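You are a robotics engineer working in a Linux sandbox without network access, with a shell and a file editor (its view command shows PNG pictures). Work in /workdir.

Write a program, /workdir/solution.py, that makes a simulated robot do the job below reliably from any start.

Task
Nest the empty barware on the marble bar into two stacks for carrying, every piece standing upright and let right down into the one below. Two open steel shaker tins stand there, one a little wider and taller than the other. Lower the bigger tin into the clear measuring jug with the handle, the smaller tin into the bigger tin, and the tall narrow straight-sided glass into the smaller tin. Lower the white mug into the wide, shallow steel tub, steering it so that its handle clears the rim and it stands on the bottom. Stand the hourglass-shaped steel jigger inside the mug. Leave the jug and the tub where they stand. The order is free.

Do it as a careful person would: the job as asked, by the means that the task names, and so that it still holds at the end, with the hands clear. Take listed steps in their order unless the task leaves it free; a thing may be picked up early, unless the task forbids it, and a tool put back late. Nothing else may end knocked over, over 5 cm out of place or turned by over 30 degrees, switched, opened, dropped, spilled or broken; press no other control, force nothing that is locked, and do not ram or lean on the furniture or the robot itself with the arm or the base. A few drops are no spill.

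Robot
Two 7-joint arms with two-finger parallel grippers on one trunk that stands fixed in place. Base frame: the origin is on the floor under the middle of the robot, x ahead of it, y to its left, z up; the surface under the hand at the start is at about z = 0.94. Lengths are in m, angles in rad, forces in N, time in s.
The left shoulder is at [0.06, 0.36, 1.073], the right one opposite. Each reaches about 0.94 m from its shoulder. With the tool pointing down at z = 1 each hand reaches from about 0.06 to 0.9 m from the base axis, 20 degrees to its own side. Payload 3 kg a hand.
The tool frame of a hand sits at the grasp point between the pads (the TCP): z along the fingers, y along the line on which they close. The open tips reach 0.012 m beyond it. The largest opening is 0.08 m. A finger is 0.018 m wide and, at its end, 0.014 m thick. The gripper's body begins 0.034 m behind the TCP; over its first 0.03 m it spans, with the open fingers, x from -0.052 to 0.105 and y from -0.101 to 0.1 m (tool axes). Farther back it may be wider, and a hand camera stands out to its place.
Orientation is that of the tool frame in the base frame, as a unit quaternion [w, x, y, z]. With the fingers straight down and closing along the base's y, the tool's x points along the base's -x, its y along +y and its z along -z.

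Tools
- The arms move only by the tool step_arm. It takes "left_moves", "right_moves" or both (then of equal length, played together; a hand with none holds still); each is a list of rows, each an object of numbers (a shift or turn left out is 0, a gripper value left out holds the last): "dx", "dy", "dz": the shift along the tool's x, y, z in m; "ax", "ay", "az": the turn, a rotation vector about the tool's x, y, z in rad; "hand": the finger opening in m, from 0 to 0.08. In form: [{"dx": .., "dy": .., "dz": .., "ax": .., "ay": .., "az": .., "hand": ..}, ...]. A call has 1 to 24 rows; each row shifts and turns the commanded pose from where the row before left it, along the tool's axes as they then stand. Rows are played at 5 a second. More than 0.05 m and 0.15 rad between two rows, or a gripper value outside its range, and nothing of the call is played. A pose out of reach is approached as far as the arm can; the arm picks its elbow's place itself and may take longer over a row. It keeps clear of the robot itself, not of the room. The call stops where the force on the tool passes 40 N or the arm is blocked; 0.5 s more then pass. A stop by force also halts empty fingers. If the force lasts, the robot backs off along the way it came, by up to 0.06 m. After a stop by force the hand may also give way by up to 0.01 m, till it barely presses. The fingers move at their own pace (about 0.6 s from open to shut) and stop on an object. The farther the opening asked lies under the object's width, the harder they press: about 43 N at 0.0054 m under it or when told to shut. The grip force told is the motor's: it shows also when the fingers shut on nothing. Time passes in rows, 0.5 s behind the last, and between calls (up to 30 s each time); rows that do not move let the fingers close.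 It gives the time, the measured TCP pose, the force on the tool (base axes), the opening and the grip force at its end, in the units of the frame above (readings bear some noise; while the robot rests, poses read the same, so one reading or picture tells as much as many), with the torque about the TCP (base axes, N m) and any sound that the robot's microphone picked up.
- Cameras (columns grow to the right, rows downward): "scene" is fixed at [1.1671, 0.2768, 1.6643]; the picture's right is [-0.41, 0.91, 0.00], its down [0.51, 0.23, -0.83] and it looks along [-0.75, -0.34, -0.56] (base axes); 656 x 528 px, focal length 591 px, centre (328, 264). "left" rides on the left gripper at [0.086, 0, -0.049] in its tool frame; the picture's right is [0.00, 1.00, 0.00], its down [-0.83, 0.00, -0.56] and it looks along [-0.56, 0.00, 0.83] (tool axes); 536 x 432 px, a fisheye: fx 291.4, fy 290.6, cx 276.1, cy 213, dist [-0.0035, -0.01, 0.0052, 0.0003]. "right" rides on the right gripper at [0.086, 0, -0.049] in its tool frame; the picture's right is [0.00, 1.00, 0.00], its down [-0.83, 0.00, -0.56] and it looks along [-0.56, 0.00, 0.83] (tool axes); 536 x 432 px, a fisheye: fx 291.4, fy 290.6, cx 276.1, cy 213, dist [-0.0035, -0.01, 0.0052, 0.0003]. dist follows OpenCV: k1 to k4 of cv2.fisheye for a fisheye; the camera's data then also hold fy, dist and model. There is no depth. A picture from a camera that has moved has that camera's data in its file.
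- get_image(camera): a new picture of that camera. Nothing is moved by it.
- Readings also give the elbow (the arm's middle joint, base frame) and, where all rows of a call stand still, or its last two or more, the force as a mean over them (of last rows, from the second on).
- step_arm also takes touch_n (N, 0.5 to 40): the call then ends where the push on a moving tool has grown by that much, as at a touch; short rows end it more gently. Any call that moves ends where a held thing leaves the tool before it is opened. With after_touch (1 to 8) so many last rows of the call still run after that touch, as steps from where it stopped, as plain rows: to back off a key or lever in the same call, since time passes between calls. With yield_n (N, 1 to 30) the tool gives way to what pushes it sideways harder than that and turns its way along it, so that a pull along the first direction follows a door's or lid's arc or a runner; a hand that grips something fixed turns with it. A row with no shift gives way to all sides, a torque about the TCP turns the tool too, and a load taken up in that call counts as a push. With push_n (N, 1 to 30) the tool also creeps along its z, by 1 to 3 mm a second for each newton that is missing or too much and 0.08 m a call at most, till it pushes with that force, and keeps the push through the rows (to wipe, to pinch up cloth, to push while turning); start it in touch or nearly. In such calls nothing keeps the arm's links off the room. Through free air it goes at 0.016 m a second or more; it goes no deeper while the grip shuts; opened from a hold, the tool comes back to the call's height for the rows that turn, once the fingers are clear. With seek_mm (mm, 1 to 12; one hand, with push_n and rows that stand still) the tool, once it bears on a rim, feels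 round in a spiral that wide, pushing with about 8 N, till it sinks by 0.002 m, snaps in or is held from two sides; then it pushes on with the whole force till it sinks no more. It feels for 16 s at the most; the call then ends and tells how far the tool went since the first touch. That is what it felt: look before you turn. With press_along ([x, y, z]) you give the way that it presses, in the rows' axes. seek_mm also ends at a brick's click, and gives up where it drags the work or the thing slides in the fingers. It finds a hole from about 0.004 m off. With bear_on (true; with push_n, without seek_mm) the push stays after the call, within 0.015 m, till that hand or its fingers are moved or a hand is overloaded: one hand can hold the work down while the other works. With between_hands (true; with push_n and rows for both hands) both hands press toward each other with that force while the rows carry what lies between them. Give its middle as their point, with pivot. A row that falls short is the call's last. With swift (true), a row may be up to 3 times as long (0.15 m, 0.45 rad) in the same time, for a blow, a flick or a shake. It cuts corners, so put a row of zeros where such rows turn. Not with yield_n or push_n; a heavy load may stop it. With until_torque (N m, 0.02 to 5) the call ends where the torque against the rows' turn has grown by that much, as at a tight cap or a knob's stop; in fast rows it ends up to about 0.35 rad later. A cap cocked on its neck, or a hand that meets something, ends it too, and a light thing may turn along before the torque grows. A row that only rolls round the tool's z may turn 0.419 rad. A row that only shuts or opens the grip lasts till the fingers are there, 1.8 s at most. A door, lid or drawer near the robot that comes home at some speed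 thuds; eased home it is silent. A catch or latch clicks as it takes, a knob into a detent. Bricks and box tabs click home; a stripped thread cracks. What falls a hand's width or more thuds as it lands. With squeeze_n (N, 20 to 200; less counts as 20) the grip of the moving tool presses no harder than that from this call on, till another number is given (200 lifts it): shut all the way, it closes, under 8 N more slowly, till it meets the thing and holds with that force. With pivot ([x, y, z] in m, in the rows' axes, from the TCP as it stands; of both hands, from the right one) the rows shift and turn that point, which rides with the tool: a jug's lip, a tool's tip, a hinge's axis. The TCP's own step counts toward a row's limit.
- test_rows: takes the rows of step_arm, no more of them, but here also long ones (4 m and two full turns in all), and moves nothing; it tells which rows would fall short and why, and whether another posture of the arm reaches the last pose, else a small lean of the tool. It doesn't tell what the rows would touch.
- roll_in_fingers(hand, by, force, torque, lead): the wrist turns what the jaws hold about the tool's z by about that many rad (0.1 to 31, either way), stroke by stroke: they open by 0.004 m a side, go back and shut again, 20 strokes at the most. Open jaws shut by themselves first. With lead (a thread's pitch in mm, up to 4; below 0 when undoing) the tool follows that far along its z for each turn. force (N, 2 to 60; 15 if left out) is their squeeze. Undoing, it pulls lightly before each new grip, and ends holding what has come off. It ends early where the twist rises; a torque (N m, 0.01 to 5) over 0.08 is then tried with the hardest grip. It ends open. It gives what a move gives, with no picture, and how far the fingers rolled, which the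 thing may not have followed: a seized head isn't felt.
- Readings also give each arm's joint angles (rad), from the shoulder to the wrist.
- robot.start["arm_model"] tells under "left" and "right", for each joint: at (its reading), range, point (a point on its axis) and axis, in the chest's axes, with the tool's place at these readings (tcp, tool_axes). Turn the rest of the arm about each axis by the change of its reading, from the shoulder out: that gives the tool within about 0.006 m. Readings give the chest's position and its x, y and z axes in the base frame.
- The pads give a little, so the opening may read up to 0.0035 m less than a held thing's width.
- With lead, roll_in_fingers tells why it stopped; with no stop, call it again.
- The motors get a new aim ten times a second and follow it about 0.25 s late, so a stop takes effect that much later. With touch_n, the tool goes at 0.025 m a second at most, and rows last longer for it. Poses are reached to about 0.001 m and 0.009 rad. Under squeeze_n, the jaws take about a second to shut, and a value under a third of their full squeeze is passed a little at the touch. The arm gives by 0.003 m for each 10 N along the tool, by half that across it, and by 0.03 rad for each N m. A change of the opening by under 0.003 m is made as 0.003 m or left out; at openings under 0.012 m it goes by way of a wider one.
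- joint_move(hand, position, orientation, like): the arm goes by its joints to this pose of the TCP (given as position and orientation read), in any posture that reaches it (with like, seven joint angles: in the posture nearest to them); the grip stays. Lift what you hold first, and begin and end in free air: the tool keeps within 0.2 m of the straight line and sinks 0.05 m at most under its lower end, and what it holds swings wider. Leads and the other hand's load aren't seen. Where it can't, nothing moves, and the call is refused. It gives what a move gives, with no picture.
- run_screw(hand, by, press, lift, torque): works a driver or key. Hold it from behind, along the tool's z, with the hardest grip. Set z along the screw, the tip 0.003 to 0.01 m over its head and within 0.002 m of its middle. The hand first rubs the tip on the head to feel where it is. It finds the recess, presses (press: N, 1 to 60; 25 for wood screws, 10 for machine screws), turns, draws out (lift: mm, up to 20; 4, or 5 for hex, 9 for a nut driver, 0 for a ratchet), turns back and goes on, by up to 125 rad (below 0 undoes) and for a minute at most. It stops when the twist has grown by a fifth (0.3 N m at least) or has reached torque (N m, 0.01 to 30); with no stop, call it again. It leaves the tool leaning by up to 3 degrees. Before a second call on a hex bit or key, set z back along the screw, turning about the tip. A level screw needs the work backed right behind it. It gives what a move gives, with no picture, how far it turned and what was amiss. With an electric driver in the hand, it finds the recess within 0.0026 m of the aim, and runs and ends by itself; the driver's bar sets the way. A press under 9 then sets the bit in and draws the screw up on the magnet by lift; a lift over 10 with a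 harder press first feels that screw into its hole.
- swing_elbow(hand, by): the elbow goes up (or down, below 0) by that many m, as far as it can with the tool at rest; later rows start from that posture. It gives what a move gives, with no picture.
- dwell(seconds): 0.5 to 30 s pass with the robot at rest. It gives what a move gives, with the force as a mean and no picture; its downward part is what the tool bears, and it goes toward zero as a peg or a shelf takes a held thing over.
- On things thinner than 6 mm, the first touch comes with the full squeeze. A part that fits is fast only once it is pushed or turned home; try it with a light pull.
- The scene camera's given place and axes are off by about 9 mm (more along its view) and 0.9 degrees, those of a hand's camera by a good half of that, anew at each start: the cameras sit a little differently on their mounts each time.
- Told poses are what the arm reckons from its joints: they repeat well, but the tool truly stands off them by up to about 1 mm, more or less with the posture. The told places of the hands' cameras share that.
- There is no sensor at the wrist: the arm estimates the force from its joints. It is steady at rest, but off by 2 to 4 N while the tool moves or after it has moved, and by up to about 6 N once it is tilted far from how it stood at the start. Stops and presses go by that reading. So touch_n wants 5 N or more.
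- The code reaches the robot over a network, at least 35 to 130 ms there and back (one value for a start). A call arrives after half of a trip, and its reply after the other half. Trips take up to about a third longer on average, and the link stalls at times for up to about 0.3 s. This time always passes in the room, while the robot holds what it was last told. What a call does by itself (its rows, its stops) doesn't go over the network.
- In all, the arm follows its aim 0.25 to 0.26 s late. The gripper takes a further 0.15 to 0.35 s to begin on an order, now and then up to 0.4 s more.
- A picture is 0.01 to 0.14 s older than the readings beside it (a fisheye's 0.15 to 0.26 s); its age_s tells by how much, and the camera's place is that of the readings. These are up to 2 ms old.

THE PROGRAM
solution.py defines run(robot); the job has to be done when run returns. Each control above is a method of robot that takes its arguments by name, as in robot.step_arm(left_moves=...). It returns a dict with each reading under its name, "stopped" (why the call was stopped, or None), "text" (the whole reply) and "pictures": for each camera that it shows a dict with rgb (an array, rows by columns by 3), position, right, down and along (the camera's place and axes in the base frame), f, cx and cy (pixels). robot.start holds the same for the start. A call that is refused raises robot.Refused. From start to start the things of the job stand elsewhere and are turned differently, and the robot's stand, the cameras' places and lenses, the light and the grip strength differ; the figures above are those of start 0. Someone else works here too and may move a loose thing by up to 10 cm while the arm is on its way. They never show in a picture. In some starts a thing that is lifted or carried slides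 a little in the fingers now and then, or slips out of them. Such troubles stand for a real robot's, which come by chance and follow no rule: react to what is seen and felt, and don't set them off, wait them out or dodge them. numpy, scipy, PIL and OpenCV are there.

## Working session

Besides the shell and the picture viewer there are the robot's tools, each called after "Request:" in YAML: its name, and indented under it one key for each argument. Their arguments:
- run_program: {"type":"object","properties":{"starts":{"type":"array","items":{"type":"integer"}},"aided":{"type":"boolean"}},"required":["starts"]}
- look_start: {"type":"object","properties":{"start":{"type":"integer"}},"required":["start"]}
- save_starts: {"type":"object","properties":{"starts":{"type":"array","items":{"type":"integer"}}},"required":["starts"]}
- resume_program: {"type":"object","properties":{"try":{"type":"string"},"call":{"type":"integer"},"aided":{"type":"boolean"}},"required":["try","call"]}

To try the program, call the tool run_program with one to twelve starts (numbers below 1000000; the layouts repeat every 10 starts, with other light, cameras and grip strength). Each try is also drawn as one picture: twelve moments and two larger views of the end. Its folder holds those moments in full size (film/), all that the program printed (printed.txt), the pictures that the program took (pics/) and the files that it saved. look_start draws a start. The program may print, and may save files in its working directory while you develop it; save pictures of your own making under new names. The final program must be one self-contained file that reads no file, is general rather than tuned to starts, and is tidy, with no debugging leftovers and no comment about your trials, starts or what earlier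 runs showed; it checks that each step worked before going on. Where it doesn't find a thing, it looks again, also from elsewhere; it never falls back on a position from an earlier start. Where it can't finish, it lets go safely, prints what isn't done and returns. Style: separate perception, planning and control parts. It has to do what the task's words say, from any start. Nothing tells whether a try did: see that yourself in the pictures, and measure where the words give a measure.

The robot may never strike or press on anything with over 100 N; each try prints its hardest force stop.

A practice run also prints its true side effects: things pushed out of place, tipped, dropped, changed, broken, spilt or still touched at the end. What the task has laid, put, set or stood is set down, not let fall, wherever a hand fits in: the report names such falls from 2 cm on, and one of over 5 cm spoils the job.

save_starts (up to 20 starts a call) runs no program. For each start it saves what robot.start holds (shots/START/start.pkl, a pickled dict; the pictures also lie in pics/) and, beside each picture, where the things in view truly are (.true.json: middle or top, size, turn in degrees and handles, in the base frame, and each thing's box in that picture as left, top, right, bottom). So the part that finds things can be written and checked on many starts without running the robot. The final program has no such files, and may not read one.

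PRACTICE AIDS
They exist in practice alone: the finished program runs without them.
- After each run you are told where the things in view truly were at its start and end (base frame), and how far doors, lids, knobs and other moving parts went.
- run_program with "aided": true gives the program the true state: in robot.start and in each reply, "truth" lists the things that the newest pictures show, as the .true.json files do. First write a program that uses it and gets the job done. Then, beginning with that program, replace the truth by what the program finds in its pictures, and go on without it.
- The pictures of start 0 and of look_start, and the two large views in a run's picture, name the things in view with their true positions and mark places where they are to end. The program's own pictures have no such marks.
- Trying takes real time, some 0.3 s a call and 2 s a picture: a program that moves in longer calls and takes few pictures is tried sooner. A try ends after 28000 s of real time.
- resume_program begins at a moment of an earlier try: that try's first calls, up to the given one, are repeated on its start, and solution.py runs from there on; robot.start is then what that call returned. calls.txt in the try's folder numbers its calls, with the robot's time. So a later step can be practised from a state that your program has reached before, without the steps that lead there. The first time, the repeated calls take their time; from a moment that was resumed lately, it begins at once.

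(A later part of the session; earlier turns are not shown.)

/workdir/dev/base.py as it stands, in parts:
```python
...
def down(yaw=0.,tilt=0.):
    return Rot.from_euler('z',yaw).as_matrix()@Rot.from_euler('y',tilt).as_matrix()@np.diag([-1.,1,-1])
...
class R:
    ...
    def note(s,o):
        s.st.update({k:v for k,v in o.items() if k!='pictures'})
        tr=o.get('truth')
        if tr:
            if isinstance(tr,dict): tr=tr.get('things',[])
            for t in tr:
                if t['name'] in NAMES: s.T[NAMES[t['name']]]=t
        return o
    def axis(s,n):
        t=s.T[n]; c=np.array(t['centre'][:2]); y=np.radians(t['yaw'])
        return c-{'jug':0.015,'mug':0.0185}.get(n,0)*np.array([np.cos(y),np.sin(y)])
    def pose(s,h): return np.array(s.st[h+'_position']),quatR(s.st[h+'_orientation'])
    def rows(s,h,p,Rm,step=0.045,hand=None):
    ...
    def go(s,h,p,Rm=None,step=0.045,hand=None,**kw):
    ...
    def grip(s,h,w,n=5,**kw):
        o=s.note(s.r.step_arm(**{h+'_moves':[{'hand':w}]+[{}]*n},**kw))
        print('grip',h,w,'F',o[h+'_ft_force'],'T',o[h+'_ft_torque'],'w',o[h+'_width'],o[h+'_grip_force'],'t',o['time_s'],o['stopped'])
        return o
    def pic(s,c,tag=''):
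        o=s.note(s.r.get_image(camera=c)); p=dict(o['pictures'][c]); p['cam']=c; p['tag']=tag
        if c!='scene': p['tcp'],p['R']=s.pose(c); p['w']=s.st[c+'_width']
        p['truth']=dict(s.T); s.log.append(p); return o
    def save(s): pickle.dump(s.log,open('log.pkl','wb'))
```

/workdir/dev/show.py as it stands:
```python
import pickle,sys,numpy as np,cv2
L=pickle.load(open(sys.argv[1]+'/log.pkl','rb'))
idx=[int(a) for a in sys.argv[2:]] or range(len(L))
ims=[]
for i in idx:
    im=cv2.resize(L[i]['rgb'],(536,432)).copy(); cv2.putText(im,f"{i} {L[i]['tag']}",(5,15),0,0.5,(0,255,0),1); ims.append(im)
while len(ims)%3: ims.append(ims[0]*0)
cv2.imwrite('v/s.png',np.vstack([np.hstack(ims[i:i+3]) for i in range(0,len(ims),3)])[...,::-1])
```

View /workdir/v/s.png

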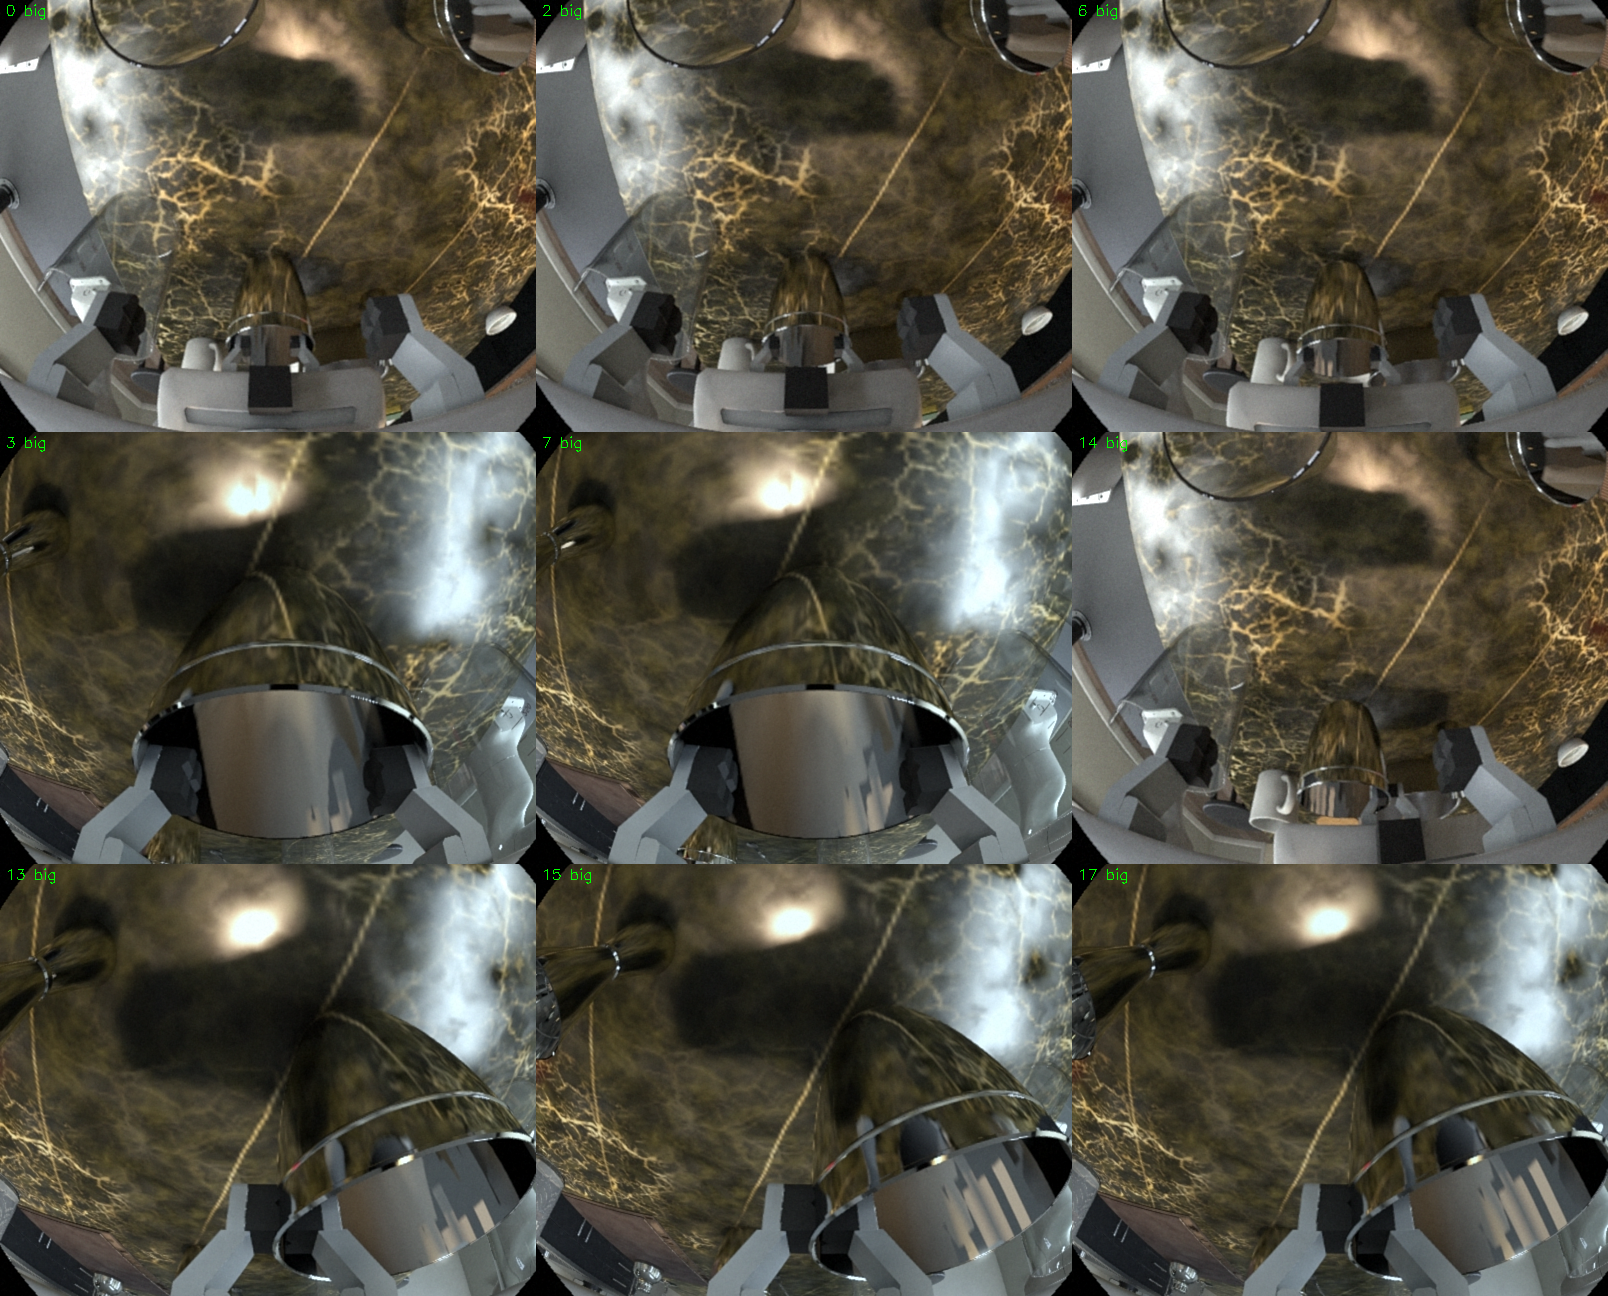

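```bash
cd /workdir; cat > dev/e3.py <<'E'
def run(robot):
    r=R(robot)
    def test(h,wps):
        p0,R0=r.pose(h); rows=[]
        for p,Rm in wps:
            p=np.array(p); rows.append(dict(zip(('dx','dy','dz','ax','ay','az'),map(float,[*(R0.T@(p-p0)),*Rot.from_matrix(R0.T@Rm).as_rotvec()])))); p0,R0=p,Rm
        return robot.test_rows(**{h+'_moves':rows})['text']
    r.go('left',[0.35,0.5,1.3],down(0.4)); r.go('right',[0.4,-0.45,1.3],down(-0.2))
    for xy in ([0.244,-0.377],[0.225,-0.294]):
      for tilt in (0,-10):
        for yaw in (-120,-90,-60,-30,0,30,60,90,120):
            Rm=down(np.radians(yaw),-np.radians(tilt))
            print(xy,tilt,yaw,test('right',[([*xy,1.25],Rm),([*xy,1.14],Rm),([*xy,1.033],Rm)])[:250])
    H={'big':.113,'small':.101,'glass':.15,'mug':.095,'jigger':.104}
    def tr(h,n):
        r.pic(h,n); t=r.T[n]; print('   TRUTH',n,t['centre'],t['tilt'],t['foot_top_z'],'tcp',r.st[h+'_position'])
    for h,n,to,pre,w,dep in (('left','big','jug',0.035,0.08,0.001),('left','small','big',0.026,0.08,0.0),('left','glass','small',0.08,0,0.018),('right','mug','tub',0.02,0.08,0.002),('right','jigger','mug',0.075,0,0.002)):
        sh=np.array([0.06,0.36 if h=='left' else -0.36])
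        a=r.axis(n); top=0.94+H[n]; y0=np.arctan2(*(a-sh)[::-1])
        r.go(h,[*a,1.25],down(y0),hand=pre); r.go(h,[*a,top+0.03],down(y0)); tr(h,n)
        r.go(h,[*a,top-dep],down(y0),step=0.005,touch_n=7)
        r.grip(h,w,3); tr(h,n)
        z=(1.085 if h=='left' else 1.045)+0.025+H[n]-dep
        r.go(h,[*a,z],down(y0),step=0.02); tr(h,n)
        b=r.axis(to); y1=np.arctan2(*(b-sh)[::-1])
        if n=='mug':
            y=np.radians(r.T['mug']['yaw'])+y1-y0; b=b-0.018*np.array([np.cos(y),np.sin(y)])
        r.go(h,[*b,z],down(y1),step=0.025); tr(h,n)
        r.go(h,[*b,top-dep-0.003],down(y1),step=0.01,touch_n=7); tr(h,n)
        r.grip(h,pre,3); tr(h,n)
        r.go(h,[*b,1.2],down(y1),step=0.025); tr(h,n)
        if n=='glass': r.go('left',[0.35,0.5,1.3],down(0.4))
    r.save()
E
cat dev/base.py dev/e3.py > solution.py
```

```text
(no output)
```

Request:
run_program:
  starts: [2]
  aided: true

```text
start 2: the program ran to its end; ended at 140 s after 119 calls; force stops 0; side effects: none; picture: runs/005_start2/film.png
truly, at the start (base frame, m): extra large spare shaker tin middle [0.505, -0.014, 0.997], turned -160.0 degrees; measuring jug middle [0.351, 0.039, 1.012], turned -89.0 degrees; shaker tin middle [0.642, 0.289, 0.99], turned -106.0 degrees; tall spoon glass middle [0.47, 0.275, 1.015], turned -142.0 degrees; mug middle [0.399, -0.205, 0.987], turned 58.0 degrees; steel ice tub middle [0.623, -0.216, 0.976], turned -174.0 degrees; steel jigger middle [0.656, -0.078, 0.992], turned -97.0 degrees; steel pourer middle [0.977, 0.203, 1.257], turned -88.0 degrees
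truly, at the end (base frame, m): extra large spare shaker tin middle [0.351, 0.054, 1.001], turned -166.0 degrees; measuring jug middle [0.351, 0.039, 1.012], turned -89.0 degrees; shaker tin middle [0.351, 0.055, 0.999], turned -146.0 degrees; tall spoon glass middle [0.351, 0.055, 1.043], turned -177.0 degrees; mug middle [0.625, -0.216, 0.991], turned 49.0 degrees; steel ice tub middle [0.623, -0.216, 0.976], turned -174.0 degrees; steel jigger middle [0.613, -0.23, 1.003], turned -110.0 degrees; steel ice tongs middle [0.66, -0.423, 0.951], turned -82.0 degrees; coaster middle [0.49, -0.43, 0.943], turned -78.0 degrees; small white bowl middle [0.972, -0.179, 0.957], turned -90.0 degrees
truly, parts that move: white flip lid turns from 0 (shut) to 165 (open) degrees: -0 at the start, -0 to -0 on the way, -0 at the end
 tool got
go right [ 0.6113 -0.2297  1.03  ] err [ 0.0007 -0.0001  0.0065] rot 0.0048 F [0.1, -1.9, 0.0] T [0.45, -0.1, -0.08] w 0.0422 0.0 t 115.8
   TRUTH mug [0.625, -0.216, 0.992] 0 [0.944, 1.039] tcp [0.612, -0.2298, 1.0365]
grip right 0.02 F [-0.1, -1.8, 0.1] T [0.45, -0.01, -0.09] w 0.0202 0.0 t 118.0 None
   TRUTH mug [0.625, -0.216, 0.991] 0 [0.944, 1.039] tcp [0.6118, -0.2298, 1.0365]
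go right [ 0.6113 -0.2297  1.2   ] err [0.0002 0.0003 0.0002] rot 0.0048 F [-0.6, -1.3, -1.3] T [0.22, -0.19, -0.3] w 0.0202 0.0 t 120.0
   TRUTH mug [0.625, -0.216, 0.991] 0 [0.944, 1.039] tcp [0.6115, -0.2294, 1.2002]
go right [ 0.656 -0.078  1.25 ] err [-0.0008 -0.0002 -0.0005] rot 0.0103 F [0.1, -0.7, 0.4] T [0.28, -0.12, 0.06] w 0.0752 0.2 t 121.5
go right [ 0.656 -0.078  1.074] err [0.0004 0.0013 0.    ] rot 0.0084 F [-0.3, -0.5, -0.8] T [0.14, -0.25, -0.13] w 0.0752 0.0 t 123.0
   TRUTH jigger [0.656, -0.078, 0.992] 0 [0.94, 1.044] tcp [0.6564, -0.0767, 1.074]
go right [ 0.656 -0.078  1.042] err [ 0.0007 -0.0002 -0.0008] rot 0.0073 F [-0.3, -0.6, 0.2] T [0.19, -0.17, 0.07] w 0.0752 0.1 t 125.0
grip right 0 F [-0.1, -0.6, 0.4] T [0.21, -0.15, 0.05] w 0.0442 26.8 t 126.8 None
   TRUTH jigger [0.656, -0.078, 0.992] 0 [0.94, 1.044] tcp [0.6567, -0.0782, 1.0414]
go right [ 0.656 -0.078  1.172] err [-0.0011 -0.0001  0.0008] rot 0.0059 F [0.7, -0.9, -0.6] T [0.13, -0.08, -0.05] w 0.0442 27.3 t 128.9
   TRUTH jigger [0.655, -0.078, 1.123] 0 [1.071, 1.175] tcp [0.6549, -0.0781, 1.1728]
go right [ 0.6129 -0.23    1.172 ] err [ 0.0004 -0.0011 -0.0001] rot 0.0065 F [0.6, -0.6, -0.6] T [0.14, -0.05, -0.09] w 0.0442 27.1 t 130.9
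   TRUTH jigger [0.613, -0.23, 1.122] 1 [1.07, 1.175] tcp [0.6133, -0.2311, 1.1719]
STOP stopped in row 14 (right hand): the force on the tool changed by as much as was asked; the commanded pose now lies on the row's line, as far along as the tool got
go right [ 0.6129 -0.23    1.039 ] err [0.0008 0.0001 0.0131] rot 0.0032 F [0.9, -0.6, 1.1] T [0.26, 0.03, 0.09] w 0.0442 26.7 t 136.7
   TRUTH jigger [0.613, -0.23, 1.003] 0 [0.951, 1.055] tcp [0.6137, -0.2299, 1.0521]
grip right 0.075 F [0.6, -0.9, 1.1] T [0.25, 0.03, 0.1] w 0.0752 0.1 t 138.5 None
   TRUTH jigger [0.613, -0.23, 1.003] 0 [0.951, 1.055] tcp [0.6137, -0.2299, 1.0521]
go right [ 0.6129 -0.23    1.2   ] err [-0.0003 -0.      0.001 ] rot 0.0032 F [0.0, -0.7, -1.0] T [0.1, -0.05, -0.23] w 0.0752 0.0 t 140.3
   TRUTH jigger [0.613, -0.23, 1.003] 0 [0.951, 1.055] tcp [0.6126, -0.23, 1.201]
```

```bash
cd /workdir; head -104 runs/005_start2/printed.txt | cut -c1-200 | sed 's/right hand would fall short//; s/ T \[[^]]*\]//; s/rot [0-9.]*//' ; python3 dev/show.py runs/005_start2 3 10 14 13 17 20 24 31 34
```

```text
go left [0.35 0.5  1.3 ] err [-0.0003 -0.0001 -0.0004]  F [-0.5, 0.5, -0.2] w 0.08 0.1 t 2.0
go right [ 0.4  -0.45  1.3 ] err [ 0.     -0.0002  0.0004]  F [2.5, -0.1, 1.5] w 0.08 0.2 t 4.1
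[0.244, -0.377] 0 -120 : row 3 (row 3: the arm would meet the robot's body; short by 0.013 m and 0.0 rad; another posture of the arm reaches the last pose)
[0.244, -0.377] 0 -90 : row 3 (row 3: the arm would meet the robot's body; short by 0.007 m and 0.0 rad; no clear posture reaches the last pose from here; it does with the t
[0.244, -0.377] 0 -60 every row is in reach
[0.244, -0.377] 0 -30 every row is in reach
[0.244, -0.377] 0 0 : row 3 (row 3: the arm would meet the robot's body; short by 0.019 m and 0.0 rad; no clear posture reaches the last pose from here; it does with the too
[0.244, -0.377] 0 30 : row 3 (row 3: the arm would meet the robot's body; short by 0.015 m and 0.0 rad; no clear posture reaches the last pose from here; it does with the to
[0.244, -0.377] 0 60 every row is in reach
[0.244, -0.377] 0 90 : row 3 (row 3: the arm would meet the robot's body; short by 0.022 m and 0.0 rad; no clear posture reaches the last pose from here; it does with the to
[0.244, -0.377] 0 120 every row is in reach
[0.244, -0.377] -10 -120 : row 3 (row 3: the arm would meet the robot's body; short by 0.025 m and 0.0 rad; no clear posture reaches the last pose from here; it does with th
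[0.244, -0.377] -10 -90 every row is in reach
[0.244, -0.377] -10 -60 every row is in reach
[0.244, -0.377] -10 -30 every row is in reach
[0.244, -0.377] -10 0 every row is in reach
[0.244, -0.377] -10 30 every row is in reach
[0.244, -0.377] -10 60 every row is in reach
[0.244, -0.377] -10 90 : row 3 (row 3: the arm would meet the robot's body; short by 0.024 m and 0.0 rad; no clear posture reaches the last pose from here; it does with the 
[0.244, -0.377] -10 120 : row 3 (row 3: the arm would meet the robot's body; short by 0.046 m and 0.0 rad; no clear posture reaches the last pose from here; it does with the
[0.225, -0.294] 0 -120 : row 3 (row 3: the arm would meet the robot's body; short by 0.033 m and 0.0 rad; no clear posture reaches the last pose from here; it does with the 
[0.225, -0.294] 0 -90 : row 3 (row 3: the arm would meet the robot's body; short by 0.03 m and 0.0 rad; no clear posture reaches the last pose from here; it does with the to
[0.225, -0.294] 0 -60 : row 3 (row 3: the arm would meet the robot's body; short by 0.016 m and 0.0 rad; no clear posture reaches the last pose from here; it does with the t
[0.225, -0.294] 0 -30 : row 3 (row 3: the arm would meet the robot's body; short by 0.016 m and 0.0 rad; no clear posture reaches the last pose from here; it does with the t
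[0.225, -0.294] 0 0 every row is in reach
[0.225, -0.294] 0 30 : row 3 (row 3: the arm would meet the robot's body; short by 0.012 m and 0.0 rad; no clear posture reaches the last pose from here; it does with the to
[0.225, -0.294] 0 60 : row 3 (row 3: the arm would meet the robot's body; short by 0.019 m and 0.0 rad; no clear posture reaches the last pose from here; it does with the to
[0.225, -0.294] 0 90 : row 3 (row 3: the arm would meet the robot's body; short by 0.007 m and 0.0 rad; no clear posture reaches the last pose from here; it does with the to
[0.225, -0.294] 0 120 : row 3 (row 3: the arm would meet the robot's body; short by 0.024 m and 0.0 rad; no clear posture reaches the last pose from here; it does with the t
[0.225, -0.294] -10 -120 : row 3 (row 3: the arm would meet the robot's body; short by 0.056 m and 0.0 rad; no clear posture reaches the last pose from here; it does with th
[0.225, -0.294] -10 -90 : row 3 (row 3: the arm would meet the robot's body; short by 0.034 m and 0.0 rad; no clear posture reaches the last pose from here; it does with the
[0.225, -0.294] -10 -60 : row 3 (row 3: the arm would meet the robot's body; short by 0.006 m and 0.0 rad; no clear posture reaches the last pose from here; it does with the
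[0.225, -0.294] -10 -30 every row is in reach
[0.225, -0.294] -10 0 every row is in reach
[0.225, -0.294] -10 30 every row is in reach
[0.225, -0.294] -10 60 every row is in reach
[0.225, -0.294] -10 90 every row is in reach
[0.225, -0.294] -10 120 : row 3 (row 3: the arm would meet the robot's body; short by 0.025 m and 0.0 rad; no clear posture reaches the last pose from here; it does with the
go left [ 0.505 -0.014  1.25 ] err [ 0.0021  0.0009 -0.002 ]  F [0.7, -0.5, 0.4] w 0.0355 0.1 t 9.9
go left [ 0.505 -0.014  1.083] err [0.0002 0.     0.0002]  F [0.3, 0.4, 0.2] w 0.0355 0.1 t 11.2
   TRUTH big [0.505, -0.014, 0.997] 0 [0.94, 1.053] tcp [0.5052, -0.014, 1.0832]
go left [ 0.505 -0.014  1.052] err [ 0.0003  0.0003 -0.0009]  F [0.9, 1.0, 1.6] w 0.0355 0.1 t 13.3
grip left 0.08 F [-1.1, 1.4, 0.6] w 0.0538 0.0 t 19.5 None
   TRUTH big [0.505, -0.014, 0.997] 0 [0.94, 1.053] tcp [0.5053, -0.0136, 1.0512]
go left [ 0.505 -0.014  1.222] err [-0.0008  0.0003  0.    ]  F [0.3, 0.3, 0.1] w 0.0538 0.0 t 21.9
   TRUTH big [0.504, -0.014, 1.168] 0 [1.111, 1.224] tcp [0.5042, -0.0137, 1.222]
go left [0.3507 0.054  1.222 ] err [-0.0003 -0.0002 -0.0006]  F [-0.3, 0.1, 0.6] w 0.0538 0.0 t 23.9
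   TRUTH big [0.35, 0.053, 1.167] 0 [1.11, 1.224] tcp [0.3504, 0.0538, 1.2214]
STOP stopped in row 18 (left hand): the force on the tool changed by as much as was asked; the commanded pose now lies on the row's line, as far along as the tool got
go left [0.3507 0.054  1.049 ] err [0.001  0.     0.0062]  F [-0.4, 0.2, 1.4] w 0.0538 0.1 t 31.6
   TRUTH big [0.351, 0.054, 1.001] 0 [0.944, 1.057] tcp [0.3517, 0.054, 1.0552]
grip left 0.035 F [-0.5, 0.0, 1.1] w 0.0349 0.0 t 33.8 None
   TRUTH big [0.351, 0.054, 1.001] 0 [0.944, 1.057] tcp [0.3515, 0.0541, 1.0552]
go left [0.3507 0.054  1.2   ] err [-0.001   0.0001  0.0001]  F [0.8, 0.5, 0.4] w 0.0349 0.3 t 35.7
   TRUTH big [0.351, 0.054, 1.001] 0 [0.944, 1.057] tcp [0.3497, 0.0541, 1.2001]
go left [0.642 0.289 1.25 ] err [-0.0012 -0.0005  0.001 ]  F [0.7, 1.2, 0.4] w 0.0259 0.2 t 38.9
go left [0.642 0.289 1.071] err [ 0.0008 -0.0003 -0.0016]  F [0.6, 0.2, 1.7] w 0.0259 0.1 t 41.2
   TRUTH small [0.642, 0.289, 0.99] 0 [0.94, 1.041] tcp [0.6428, 0.2887, 1.0694]
go left [0.642 0.289 1.041] err [ 0.0004 -0.0001  0.0008]  F [0.5, 0.3, 1.1] w 0.0259 0.0 t 43.0
grip left 0.08 F [0.5, 0.0, 0.7] w 0.0458 0.1 t 49.2 None
   TRUTH small [0.642, 0.289, 0.991] 0 [0.94, 1.041] tcp [0.6424, 0.2887, 1.0419]
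go left [0.642 0.289 1.211] err [-0.0007  0.0001 -0.0001]  F [1.0, 0.3, -1.7] w 0.0458 0.1 t 51.6
   TRUTH small [0.641, 0.289, 1.16] 0 [1.109, 1.21] tcp [0.6413, 0.2891, 1.2109]
go left [0.351 0.054 1.211] err [ 0.0005 -0.001  -0.0012]  F [1.2, -0.6, -0.1] w 0.0458 0.0 t 55.4
   TRUTH small [0.351, 0.053, 1.158] 0 [1.108, 1.209] tcp [0.3515, 0.053, 1.2098]
STOP stopped in row 18 (left hand): the force on the tool changed by as much as was asked; the commanded pose now lies on the row's line, as far along as the tool got
go left [0.351 0.054 1.038] err [0.     0.0009 0.0129]  F [0.7, 0.8, 1.9] w 0.0458 0.1 t 62.9
   TRUTH small [0.351, 0.055, 0.999] 1 [0.948, 1.05] tcp [0.351, 0.0549, 1.0509]
grip left 0.026 F [0.3, 0.3, 1.8] w 0.0259 0.0 t 64.7 None
   TRUTH small [0.351, 0.055, 0.999] 0 [0.948, 1.05] tcp [0.351, 0.0549, 1.0509]
go left [0.351 0.054 1.2  ] err [-0.0004 -0.0001  0.0003]  F [0.2, -0.2, 0.1] w 0.0259 0.0 t 66.6
   TRUTH small [0.351, 0.055, 0.999] 0 [0.948, 1.05] tcp [0.3506, 0.0539, 1.2003]
go left [0.47  0.275 1.25 ] err [ 0.     -0.0004  0.0011]  F [-1.9, 0.3, 0.2] w 0.08 0.1 t 68.7
go left [0.47  0.275 1.12 ] err [-0.0001  0.0001 -0.0005]  F [0.7, -0.5, 2.4] w 0.08 0.1 t 69.8
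   TRUTH glass [0.47, 0.275, 1.015] 0 [0.94, 1.09] tcp [0.4699, 0.2751, 1.1195]
go left [0.47  0.275 1.072] err [0.0003 0.0001 0.0007]  F [0.0, -0.2, 1.6] w 0.08 0.0 t 72.5
grip left 0 F [0.1, 0.0, 1.7] w 0.0662 26.8 t 74.3 None
   TRUTH glass [0.47, 0.275, 1.015] 0 [0.94, 1.09] tcp [0.4703, 0.2752, 1.0726]
go left [0.47  0.275 1.242] err [-0.0001 -0.0018 -0.0003]  F [1.2, 0.2, -1.4] w 0.0659 26.9 t 76.7
   TRUTH glass [0.469, 0.274, 1.184] 1 [1.108, 1.259] tcp [0.4699, 0.2732, 1.2417]
go left [0.351 0.055 1.242] err [-0.0007  0.0007 -0.0002]  F [-0.9, 0.3, -2.2] w 0.0662 27.2 t 79.4
   TRUTH glass [0.35, 0.056, 1.184] 0 [1.109, 1.259] tcp [0.3503, 0.0557, 1.2418]
STOP stopped in row 16 (left hand): the force on the tool changed by as much as was asked; the commanded pose now lies on the row's line, as far along as the tool got
go left [0.351 0.055 1.069] err [ 0.0007 -0.0005  0.0316]  F [0.5, 0.7, -0.6] w 0.0659 27.1 t 86.0
   TRUTH glass [0.351, 0.055, 1.043] 0 [0.967, 1.118] tcp [0.3517, 0.0545, 1.1006]
grip left 0.08 F [0.4, 0.7, 1.9] w 0.08 0.1 t 87.8 None
   TRUTH glass [0.351, 0.055, 1.043] 0 [0.967, 1.118] tcp [0.3517, 0.0545, 1.1006]
go left [0.351 0.055 1.2  ] err [-0.0003  0.0005 -0.0002]  F [0.3, -0.5, -0.2] w 0.08 0.0 t 89.2
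   TRUTH glass [0.351, 0.055, 1.043] 0 [0.967, 1.118] tcp [0.3507, 0.0555, 1.1998]
go left [0.35 0.5  1.3 ] err [0.0013 0.     0.0003]  F [-0.1, -0.2, 2.2] w 0.08 0.1 t 92.1
go right [ 0.3892 -0.2207  1.25  ] err [ 0.0009 -0.0001 -0.0006]  F [-0.6, 0.2, 0.4] w 0.0198 0.1 t 94.6
go right [ 0.3892 -0.2207  1.065 ] err [ 0.0009 -0.      0.0006]  F [-0.5, 0.3, 0.2] w 0.0198 0.0 t 96.9
   TRUTH mug [0.399, -0.205, 0.987] 0 [0.94, 1.035] tcp [0.3901, -0.2207, 1.0656]
go right [ 0.3892 -0.2207  1.033 ] err [-0.0004  0.0002 -0.0007]  F [0.3, -1.1, 1.7] w 0.0198 0.0 t 99.0
grip right 0.08 F [0.2, -1.3, 1.5] w 0.0422 0.1 t 105.1 None
   TRUTH mug [0.399, -0.205, 0.987] 0 [0.94, 1.035] tcp [0.3886, -0.2205, 1.0323]
go right [ 0.3892 -0.2207  1.163 ] err [-0.0001  0.0007 -0.0007]  F [0.7, 0.0, -4.2] w 0.0422 0.1 t 107.2
   TRUTH mug [0.4, -0.205, 1.117] 1 [1.069, 1.165] tcp [0.3891, -0.22, 1.1623]
go right [ 0.6113 -0.2297  1.163 ] err [0.0001 0.0002 0.0014]  F [0.1, -1.3, -2.9] w 0.0422 0.0 t 109.6
   TRUTH mug [0.625, -0.216, 1.119] 0 [1.071, 1.167] tcp [0.6114, -0.2295, 1.1644]
STOP stopped in row 14 (right hand): the force on the tool changed by as much as was asked; the commanded pose now lies on the row's line, as far along as the tool got
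go right [ 0.6113 -0.2297  1.03  ] err [ 0.0007 -0.0001  0.0065]  F [0.1, -1.9, 0.0] w 0.0422 0.0 t 115.8
   TRUTH mug [0.625, -0.216, 0.992] 0 [0.944, 1.039] tcp [0.612, -0.2298, 1.0365]
grip right 0.02 F [-0.1, -1.8, 0.1] w 0.0202 0.0 t 118.0 None
```

View /workdir/v/s.png

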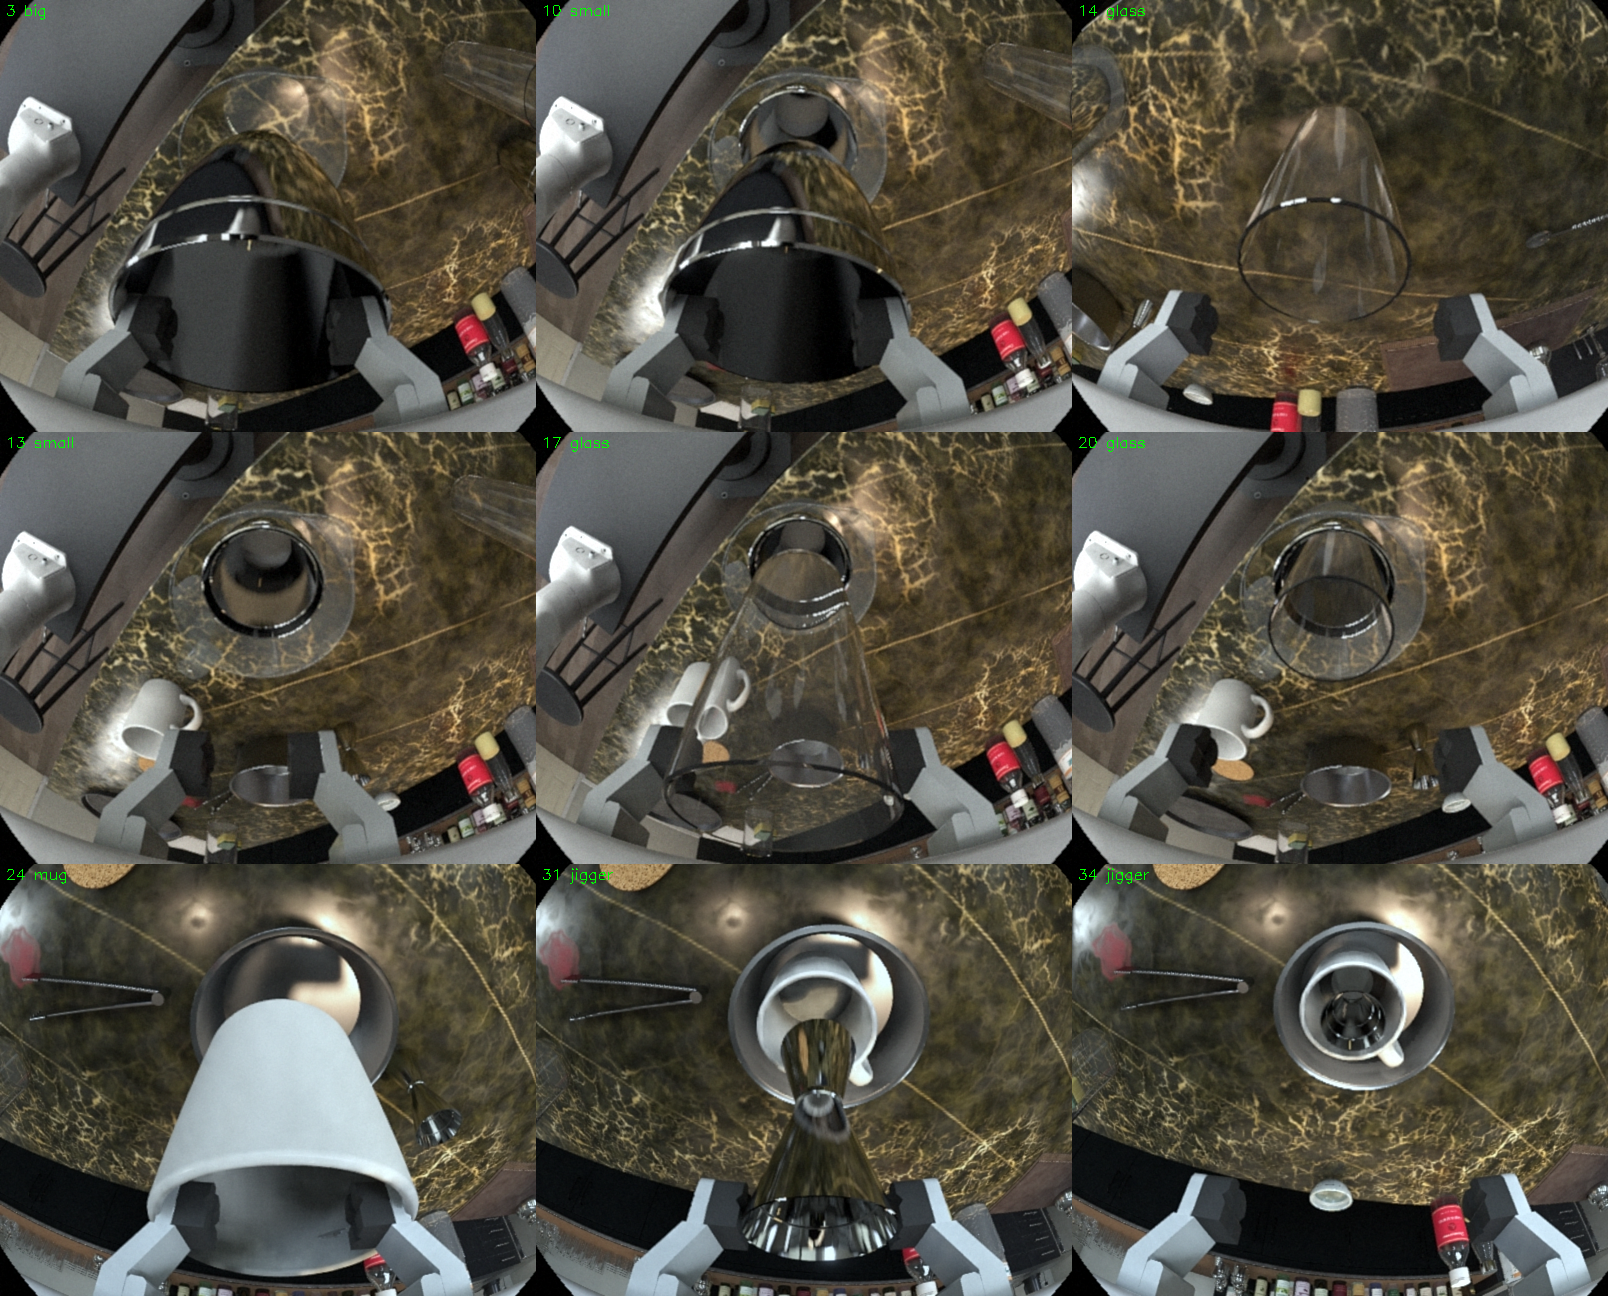

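```bash
cd /workdir; df -h . | tail -1; mkdir -p src; cat > src/a_head.py <<'E'
"""Nest the barware into two stacks: tins and glass into the jug, mug and jigger into the tub."""
from dataclasses import dataclass, replace
from itertools import combinations, product

import cv2
import numpy as np
from scipy.ndimage import maximum_filter
from scipy.optimize import least_squares
from scipy.spatial.transform import Rotation

BAR_Z = 0.94
HANDS = ("left", "right")
SIDE = {"left": 1.0, "right": -1.0}
OTHER = {"left": "right", "right": "left"}
FULL_OPENING = 0.08


@dataclass(frozen=True)
class Kind:
    """Shape of a piece, and how it is held and seated."""
    name: str
    radius: float                # of the rim
    height: float
    extent: float                # from the axis to the farthest part
    seat: float = 0.0            # height of its foot above the bar once nested
    from_inside: bool = False    # held by spreading the fingers in its mouth
    free_opening: float = 0.0    # opening with which the fingers pass its rim
    held_opening: float = 0.0    # opening at which the fingers stop on it
    grip_depth: float = 0.0      # of the grasp point under the rim


JUG = Kind("measuring jug", 0.059, 0.145, 0.102)
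TUB = Kind("tub", 0.077, 0.072, 0.080)
BIG_TIN = Kind("bigger tin", 0.0435, 0.113, 0.044, 0.004, True, 0.030, 0.054, 0.001)
SMALL_TIN = Kind("smaller tin", 0.039, 0.101, 0.040, 0.008, True, 0.022, 0.046, 0.0)
GLASS = Kind("tall glass", 0.033, 0.150, 0.034, 0.027, False, 0.080, 0.066, 0.020)
MUG = Kind("mug", 0.038, 0.095, 0.078, 0.004, True, 0.018, 0.042, 0.002)
JIGGER = Kind("jigger", 0.0225, 0.104, 0.023, 0.011, False, 0.070, 0.044, 0.001)
KINDS = (TUB, MUG, BIG_TIN, SMALL_TIN, JUG, GLASS, JIGGER)
NESTINGS = ((BIG_TIN, JUG), (SMALL_TIN, BIG_TIN), (GLASS, SMALL_TIN), (MUG, TUB), (JIGGER, MUG))


@dataclass(frozen=True)
class Piece:
    """Where a piece stands."""
    kind: Kind
    xy: np.ndarray
    foot: float = BAR_Z
    handle: float = 0.0          # bearing of the handle, if it has one

    @property
    def top(self):
        return self.foot + self.kind.height


def heading(angle):
    return np.stack([np.cos(angle), np.sin(angle)], axis=-1)


def bearing(vector):
    return float(np.arctan2(vector[1], vector[0]))


def distance(a, b):
    return np.linalg.norm(np.asarray(a) - np.asarray(b), axis=-1)

E
cat > dev/collect.py <<'E'

def tool_axes(yaw, lean=0.0):
    return Rotation.from_euler("ZY", [yaw, -lean]).as_matrix() @ np.diag([-1.0, 1.0, -1.0])
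import sys; sys.path.insert(0,'/workdir/dev')
import base, pickle
KN={'big':BIG_TIN,'small':SMALL_TIN,'glass':GLASS,'mug':MUG,'jigger':JIGGER,'jug':JUG,'tub':TUB}
def stretch(h,p,R):
    v=np.array([0.06,0.36*SIDE[h],1.073])-(np.array(p)-0.207*R[:,2]); a=v@R[:,2]
    return np.hypot(a,np.linalg.norm(v-a*R[:,2])-0.088)
def run(robot):
    r=base.R(robot)
    def both(tl,tr):
        a=r.rows('left',*tl); b=r.rows('right',*tr); n=max(len(a),len(b))+2
        a+=[{}]*(n-len(a)); b+=[{}]*(n-len(b))
        o=r.note(robot.step_arm(left_moves=a,right_moves=b))
        e=[np.linalg.norm(r.pose(h)[0]-t[0]) for h,t in zip(HANDS,(tl,tr))]
        if o['stopped'] or max(e)>0.005: print('survey',tl[0],o['stopped'],e)
    rad=lambda h,a: bearing(np.array(a[:2])-[0.06,0.36*SIDE[h]])
    shifts=[0.16,0,-0.16]
    for x,z,lean in ((0.65,1.25,0.0),(0.54,1.28,-0.2),(0.38,1.28,-0.45)):
        for s in shifts:
            both(*[([x,0.24*SIDE[h]+s,z],tool_axes(rad(h,[x,0.24*SIDE[h]+s]),lean)) for h in HANDS])
            for h in HANDS: r.pic(h,'survey')
        shifts.reverse()
    park={h:([0.30,0.62*SIDE[h],1.3],tool_axes(0.8*SIDE[h])) for h in HANDS}
    both(park['left'],park['right']); r.pic('scene','scene')
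    def test(h,wps):
        p0,R0=r.pose(h); rows=[]
        for p,Rm in wps:
            p=np.array(p); rows.append(dict(zip(('dx','dy','dz','ax','ay','az'),map(float,[*(R0.T@(p-p0)),*Rotation.from_matrix(R0.T@Rm).as_rotvec()])))); p0,R0=p,Rm
        return 'every row' in robot.test_rows(**{h+'_moves':rows})['text']
    def tr(h,n,tag):
        r.note(robot.dwell(seconds=0.5)); r.pic(h,tag+':'+n); t=r.T[n]; print('   TRUTH',tag,n,t['centre'],t['tilt'],t['foot_top_z'],'tcp',r.st[h+'_position'])
    def clear(p,R,skip):
        best=1
        for m in ('jug','glass'):
            if m in skip: continue
            pts=np.c_[r.axis(m)+heading(np.arange(24)*np.pi/12)*min(KN[m].extent,0.085),np.full(24,r.T[m]['foot_top_z'][1])]
            q=(pts-p)@R
            for lo,hi in (([-.052,-.101,-.3],[.04,.101,-.034]),([.04,-.035,-.3],[.11,.035,-.034])):
                best=min(best,np.linalg.norm(q-np.clip(q,lo,hi),axis=1).min())
        return best
    def yaws(h,a,z,zh,lean,skip):
        out=[]
        for d in np.radians(np.arange(-105,106,15)):
            R=tool_axes(rad(h,a)+d,lean); c=clear(np.array([*a,z]),R,skip)
            if stretch(h,[*a,zh],R)<0.708 and c>0.008 and stretch(h,[*a,z],R)>0.205: out.append((abs(d)+60*max(0,0.03-c),R))
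        return sorted(out,key=lambda t:t[0])
    todo=[('big','jug'),('small','big'),('glass','small'),('mug','tub'),('jigger','mug')]; last=None; tries=0
    while todo and tries<9:
        tries+=1
        n,to=todo[0]; k=KN[n]; a=r.axis(n); b=r.axis(to); zg=0.94+k.height-k.grip_depth
        if r.T[n]['tilt']>10: print('TIPPED',n); todo.pop(0); continue
        over={'tub':1.012,'mug':1.04}.get(to,1.085); zc=over+0.025+zg-0.94; skipb={n,'jug'} if over>1.08 else {n}
        opts=[]
        for h in HANDS:
            for lean in np.radians([0,10,-10,18]):
                A=yaws(h,a,zg,zg+0.08,lean,{n}); B=yaws(h,b,zg+k.seat,zc,lean,skipb)
                if A: opts.append((abs(lean)*10+A[0][0]+(B[0][0] if B else 20)+stretch(h,[*a,zg],A[0][1]),h,lean,A,B))
        _,h,lean,A,B=min(opts,key=lambda t:t[0]); print('==',n,h,np.degrees(lean),'relay' if not B else '')
        if last and last!=h: r.go(last,[*r.pose(last)[0][:2],1.2]); r.go(last,*park[last])
        last=h
        zl=max([z for z in np.arange(zg+0.08,1.22,0.01) if stretch(h,[*a,z],A[0][1])<0.708],default=zg+0.08)
        Ra=next((R for c,R in A if test(h,[([*a,zl],R),([*a,zg],R)])),A[0][1])
        r.go(h,[*a,zl],Ra,hand=0.08); tr(h,n,'look')
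        if distance(r.axis(n),a)>0.004: print('MOVED before look',n,a,r.axis(n)); continue
        r.go(h,[*a,0.94+k.height+0.04],Ra); tr(h,n,'hover')
        if distance(r.axis(n),a)>0.004: print('MOVED before hover',n,a,r.axis(n)); r.go(h,[*a,zl],Ra); continue
        r.go(h,[*a,0.94+k.height+0.025],Ra,hand=k.free_opening,step=0.004)
        r.go(h,[*a,zg],Ra,step=0.005,touch_n=7)
        r.grip(h,0.08 if k.from_inside else 0,3)
        r.go(h,[*a,min(zl,zg+0.175)],Ra,step=0.02); tr(h,n,'lifted')
        if abs(r.st[h+'_width']-k.held_opening)>0.006: print('LOST'); r.go(h,[*a,zl],Ra,hand=0.08); continue
        relay=not B; seat=k.seat
        if relay:
            g=[np.array([x,y]) for x in np.arange(0.4,0.63,0.02) for y in np.arange(-0.1,0.11,0.02)]
            b=max(g,key=lambda q:min(distance(q,r.axis(m))-KN[m].extent for m in KN if m!=n)); zc=zg+0.08; B=yaws(h,b,zg,zc,lean,{n}); seat=0
        Rb=B[0][1]
        def dest():
            if relay: return b
            if n!='mug': return r.axis(to)
            y=np.radians(r.T['mug']['yaw'])+bearing(Rb[:2,1])-bearing(r.pose(h)[1][:2,1]); return r.axis(to)-0.018*heading(y)
        b=dest(); N=int(distance(a,b)/0.03)+2; P=np.linspace(a,b,N)
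        need=np.array([max([r.T[m]['foot_top_z'][1] for m in KN if m!=n and distance(q,r.axis(m))<KN[m].extent+k.extent+0.04]+[0.95])+0.025+zg-0.94 for q in P]); need[-1]=zc; need[0]=max(need[0],r.pose(h)[0][2])
        need=np.minimum(np.maximum.accumulate(need),np.maximum.accumulate(need[::-1])[::-1])
        rv=Rotation.from_matrix(Ra.T@Rb).as_rotvec()
        for i in range(N):
            if i in (0,N-1) or need[i]!=need[i-1] or need[i]!=need[i+1]:
                if r.go(h,[*P[i],need[i]],Ra@Rotation.from_rotvec(rv*i/(N-1)).as_matrix(),step=0.025)['stopped']: break
        tr(h,to,'over'); print('   held',r.T[n])
        if abs(r.st[h+'_width']-k.held_opening)>0.006: print('LOST'); r.pic('scene','lost'); r.go(h,[*r.pose(h)[0][:2],1.2],hand=0.08); continue
        if distance(dest(),b)>0.004: print('MOVED holder',b,dest()); b=dest(); r.go(h,[*b,zc],Rb,step=0.025); tr(h,to,'over')
        r.go(h,[*b,zg+seat-0.004],Rb,step=0.01,touch_n=7); tr(h,n,'seated')
        if n=='glass':
            r.go(h,[*b,zg+seat-0.015],Rb,step=0.002,touch_n=12); tr(h,n,'seated')
        r.grip(h,k.free_opening,3)
        r.go(h,[*b,zc-0.02],Rb,step=0.025); tr(h,n,'after')
        if not relay: todo.pop(0)
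    for p in r.log: p['rgb']=cv2.imencode('.png',p['rgb'])[1]
    r.save()
    print('\n'*3000)
E
cat src/a_head.py dev/collect.py > solution.py
```

```text
/dev/vda        252G  1.6G   80G   2% /
```

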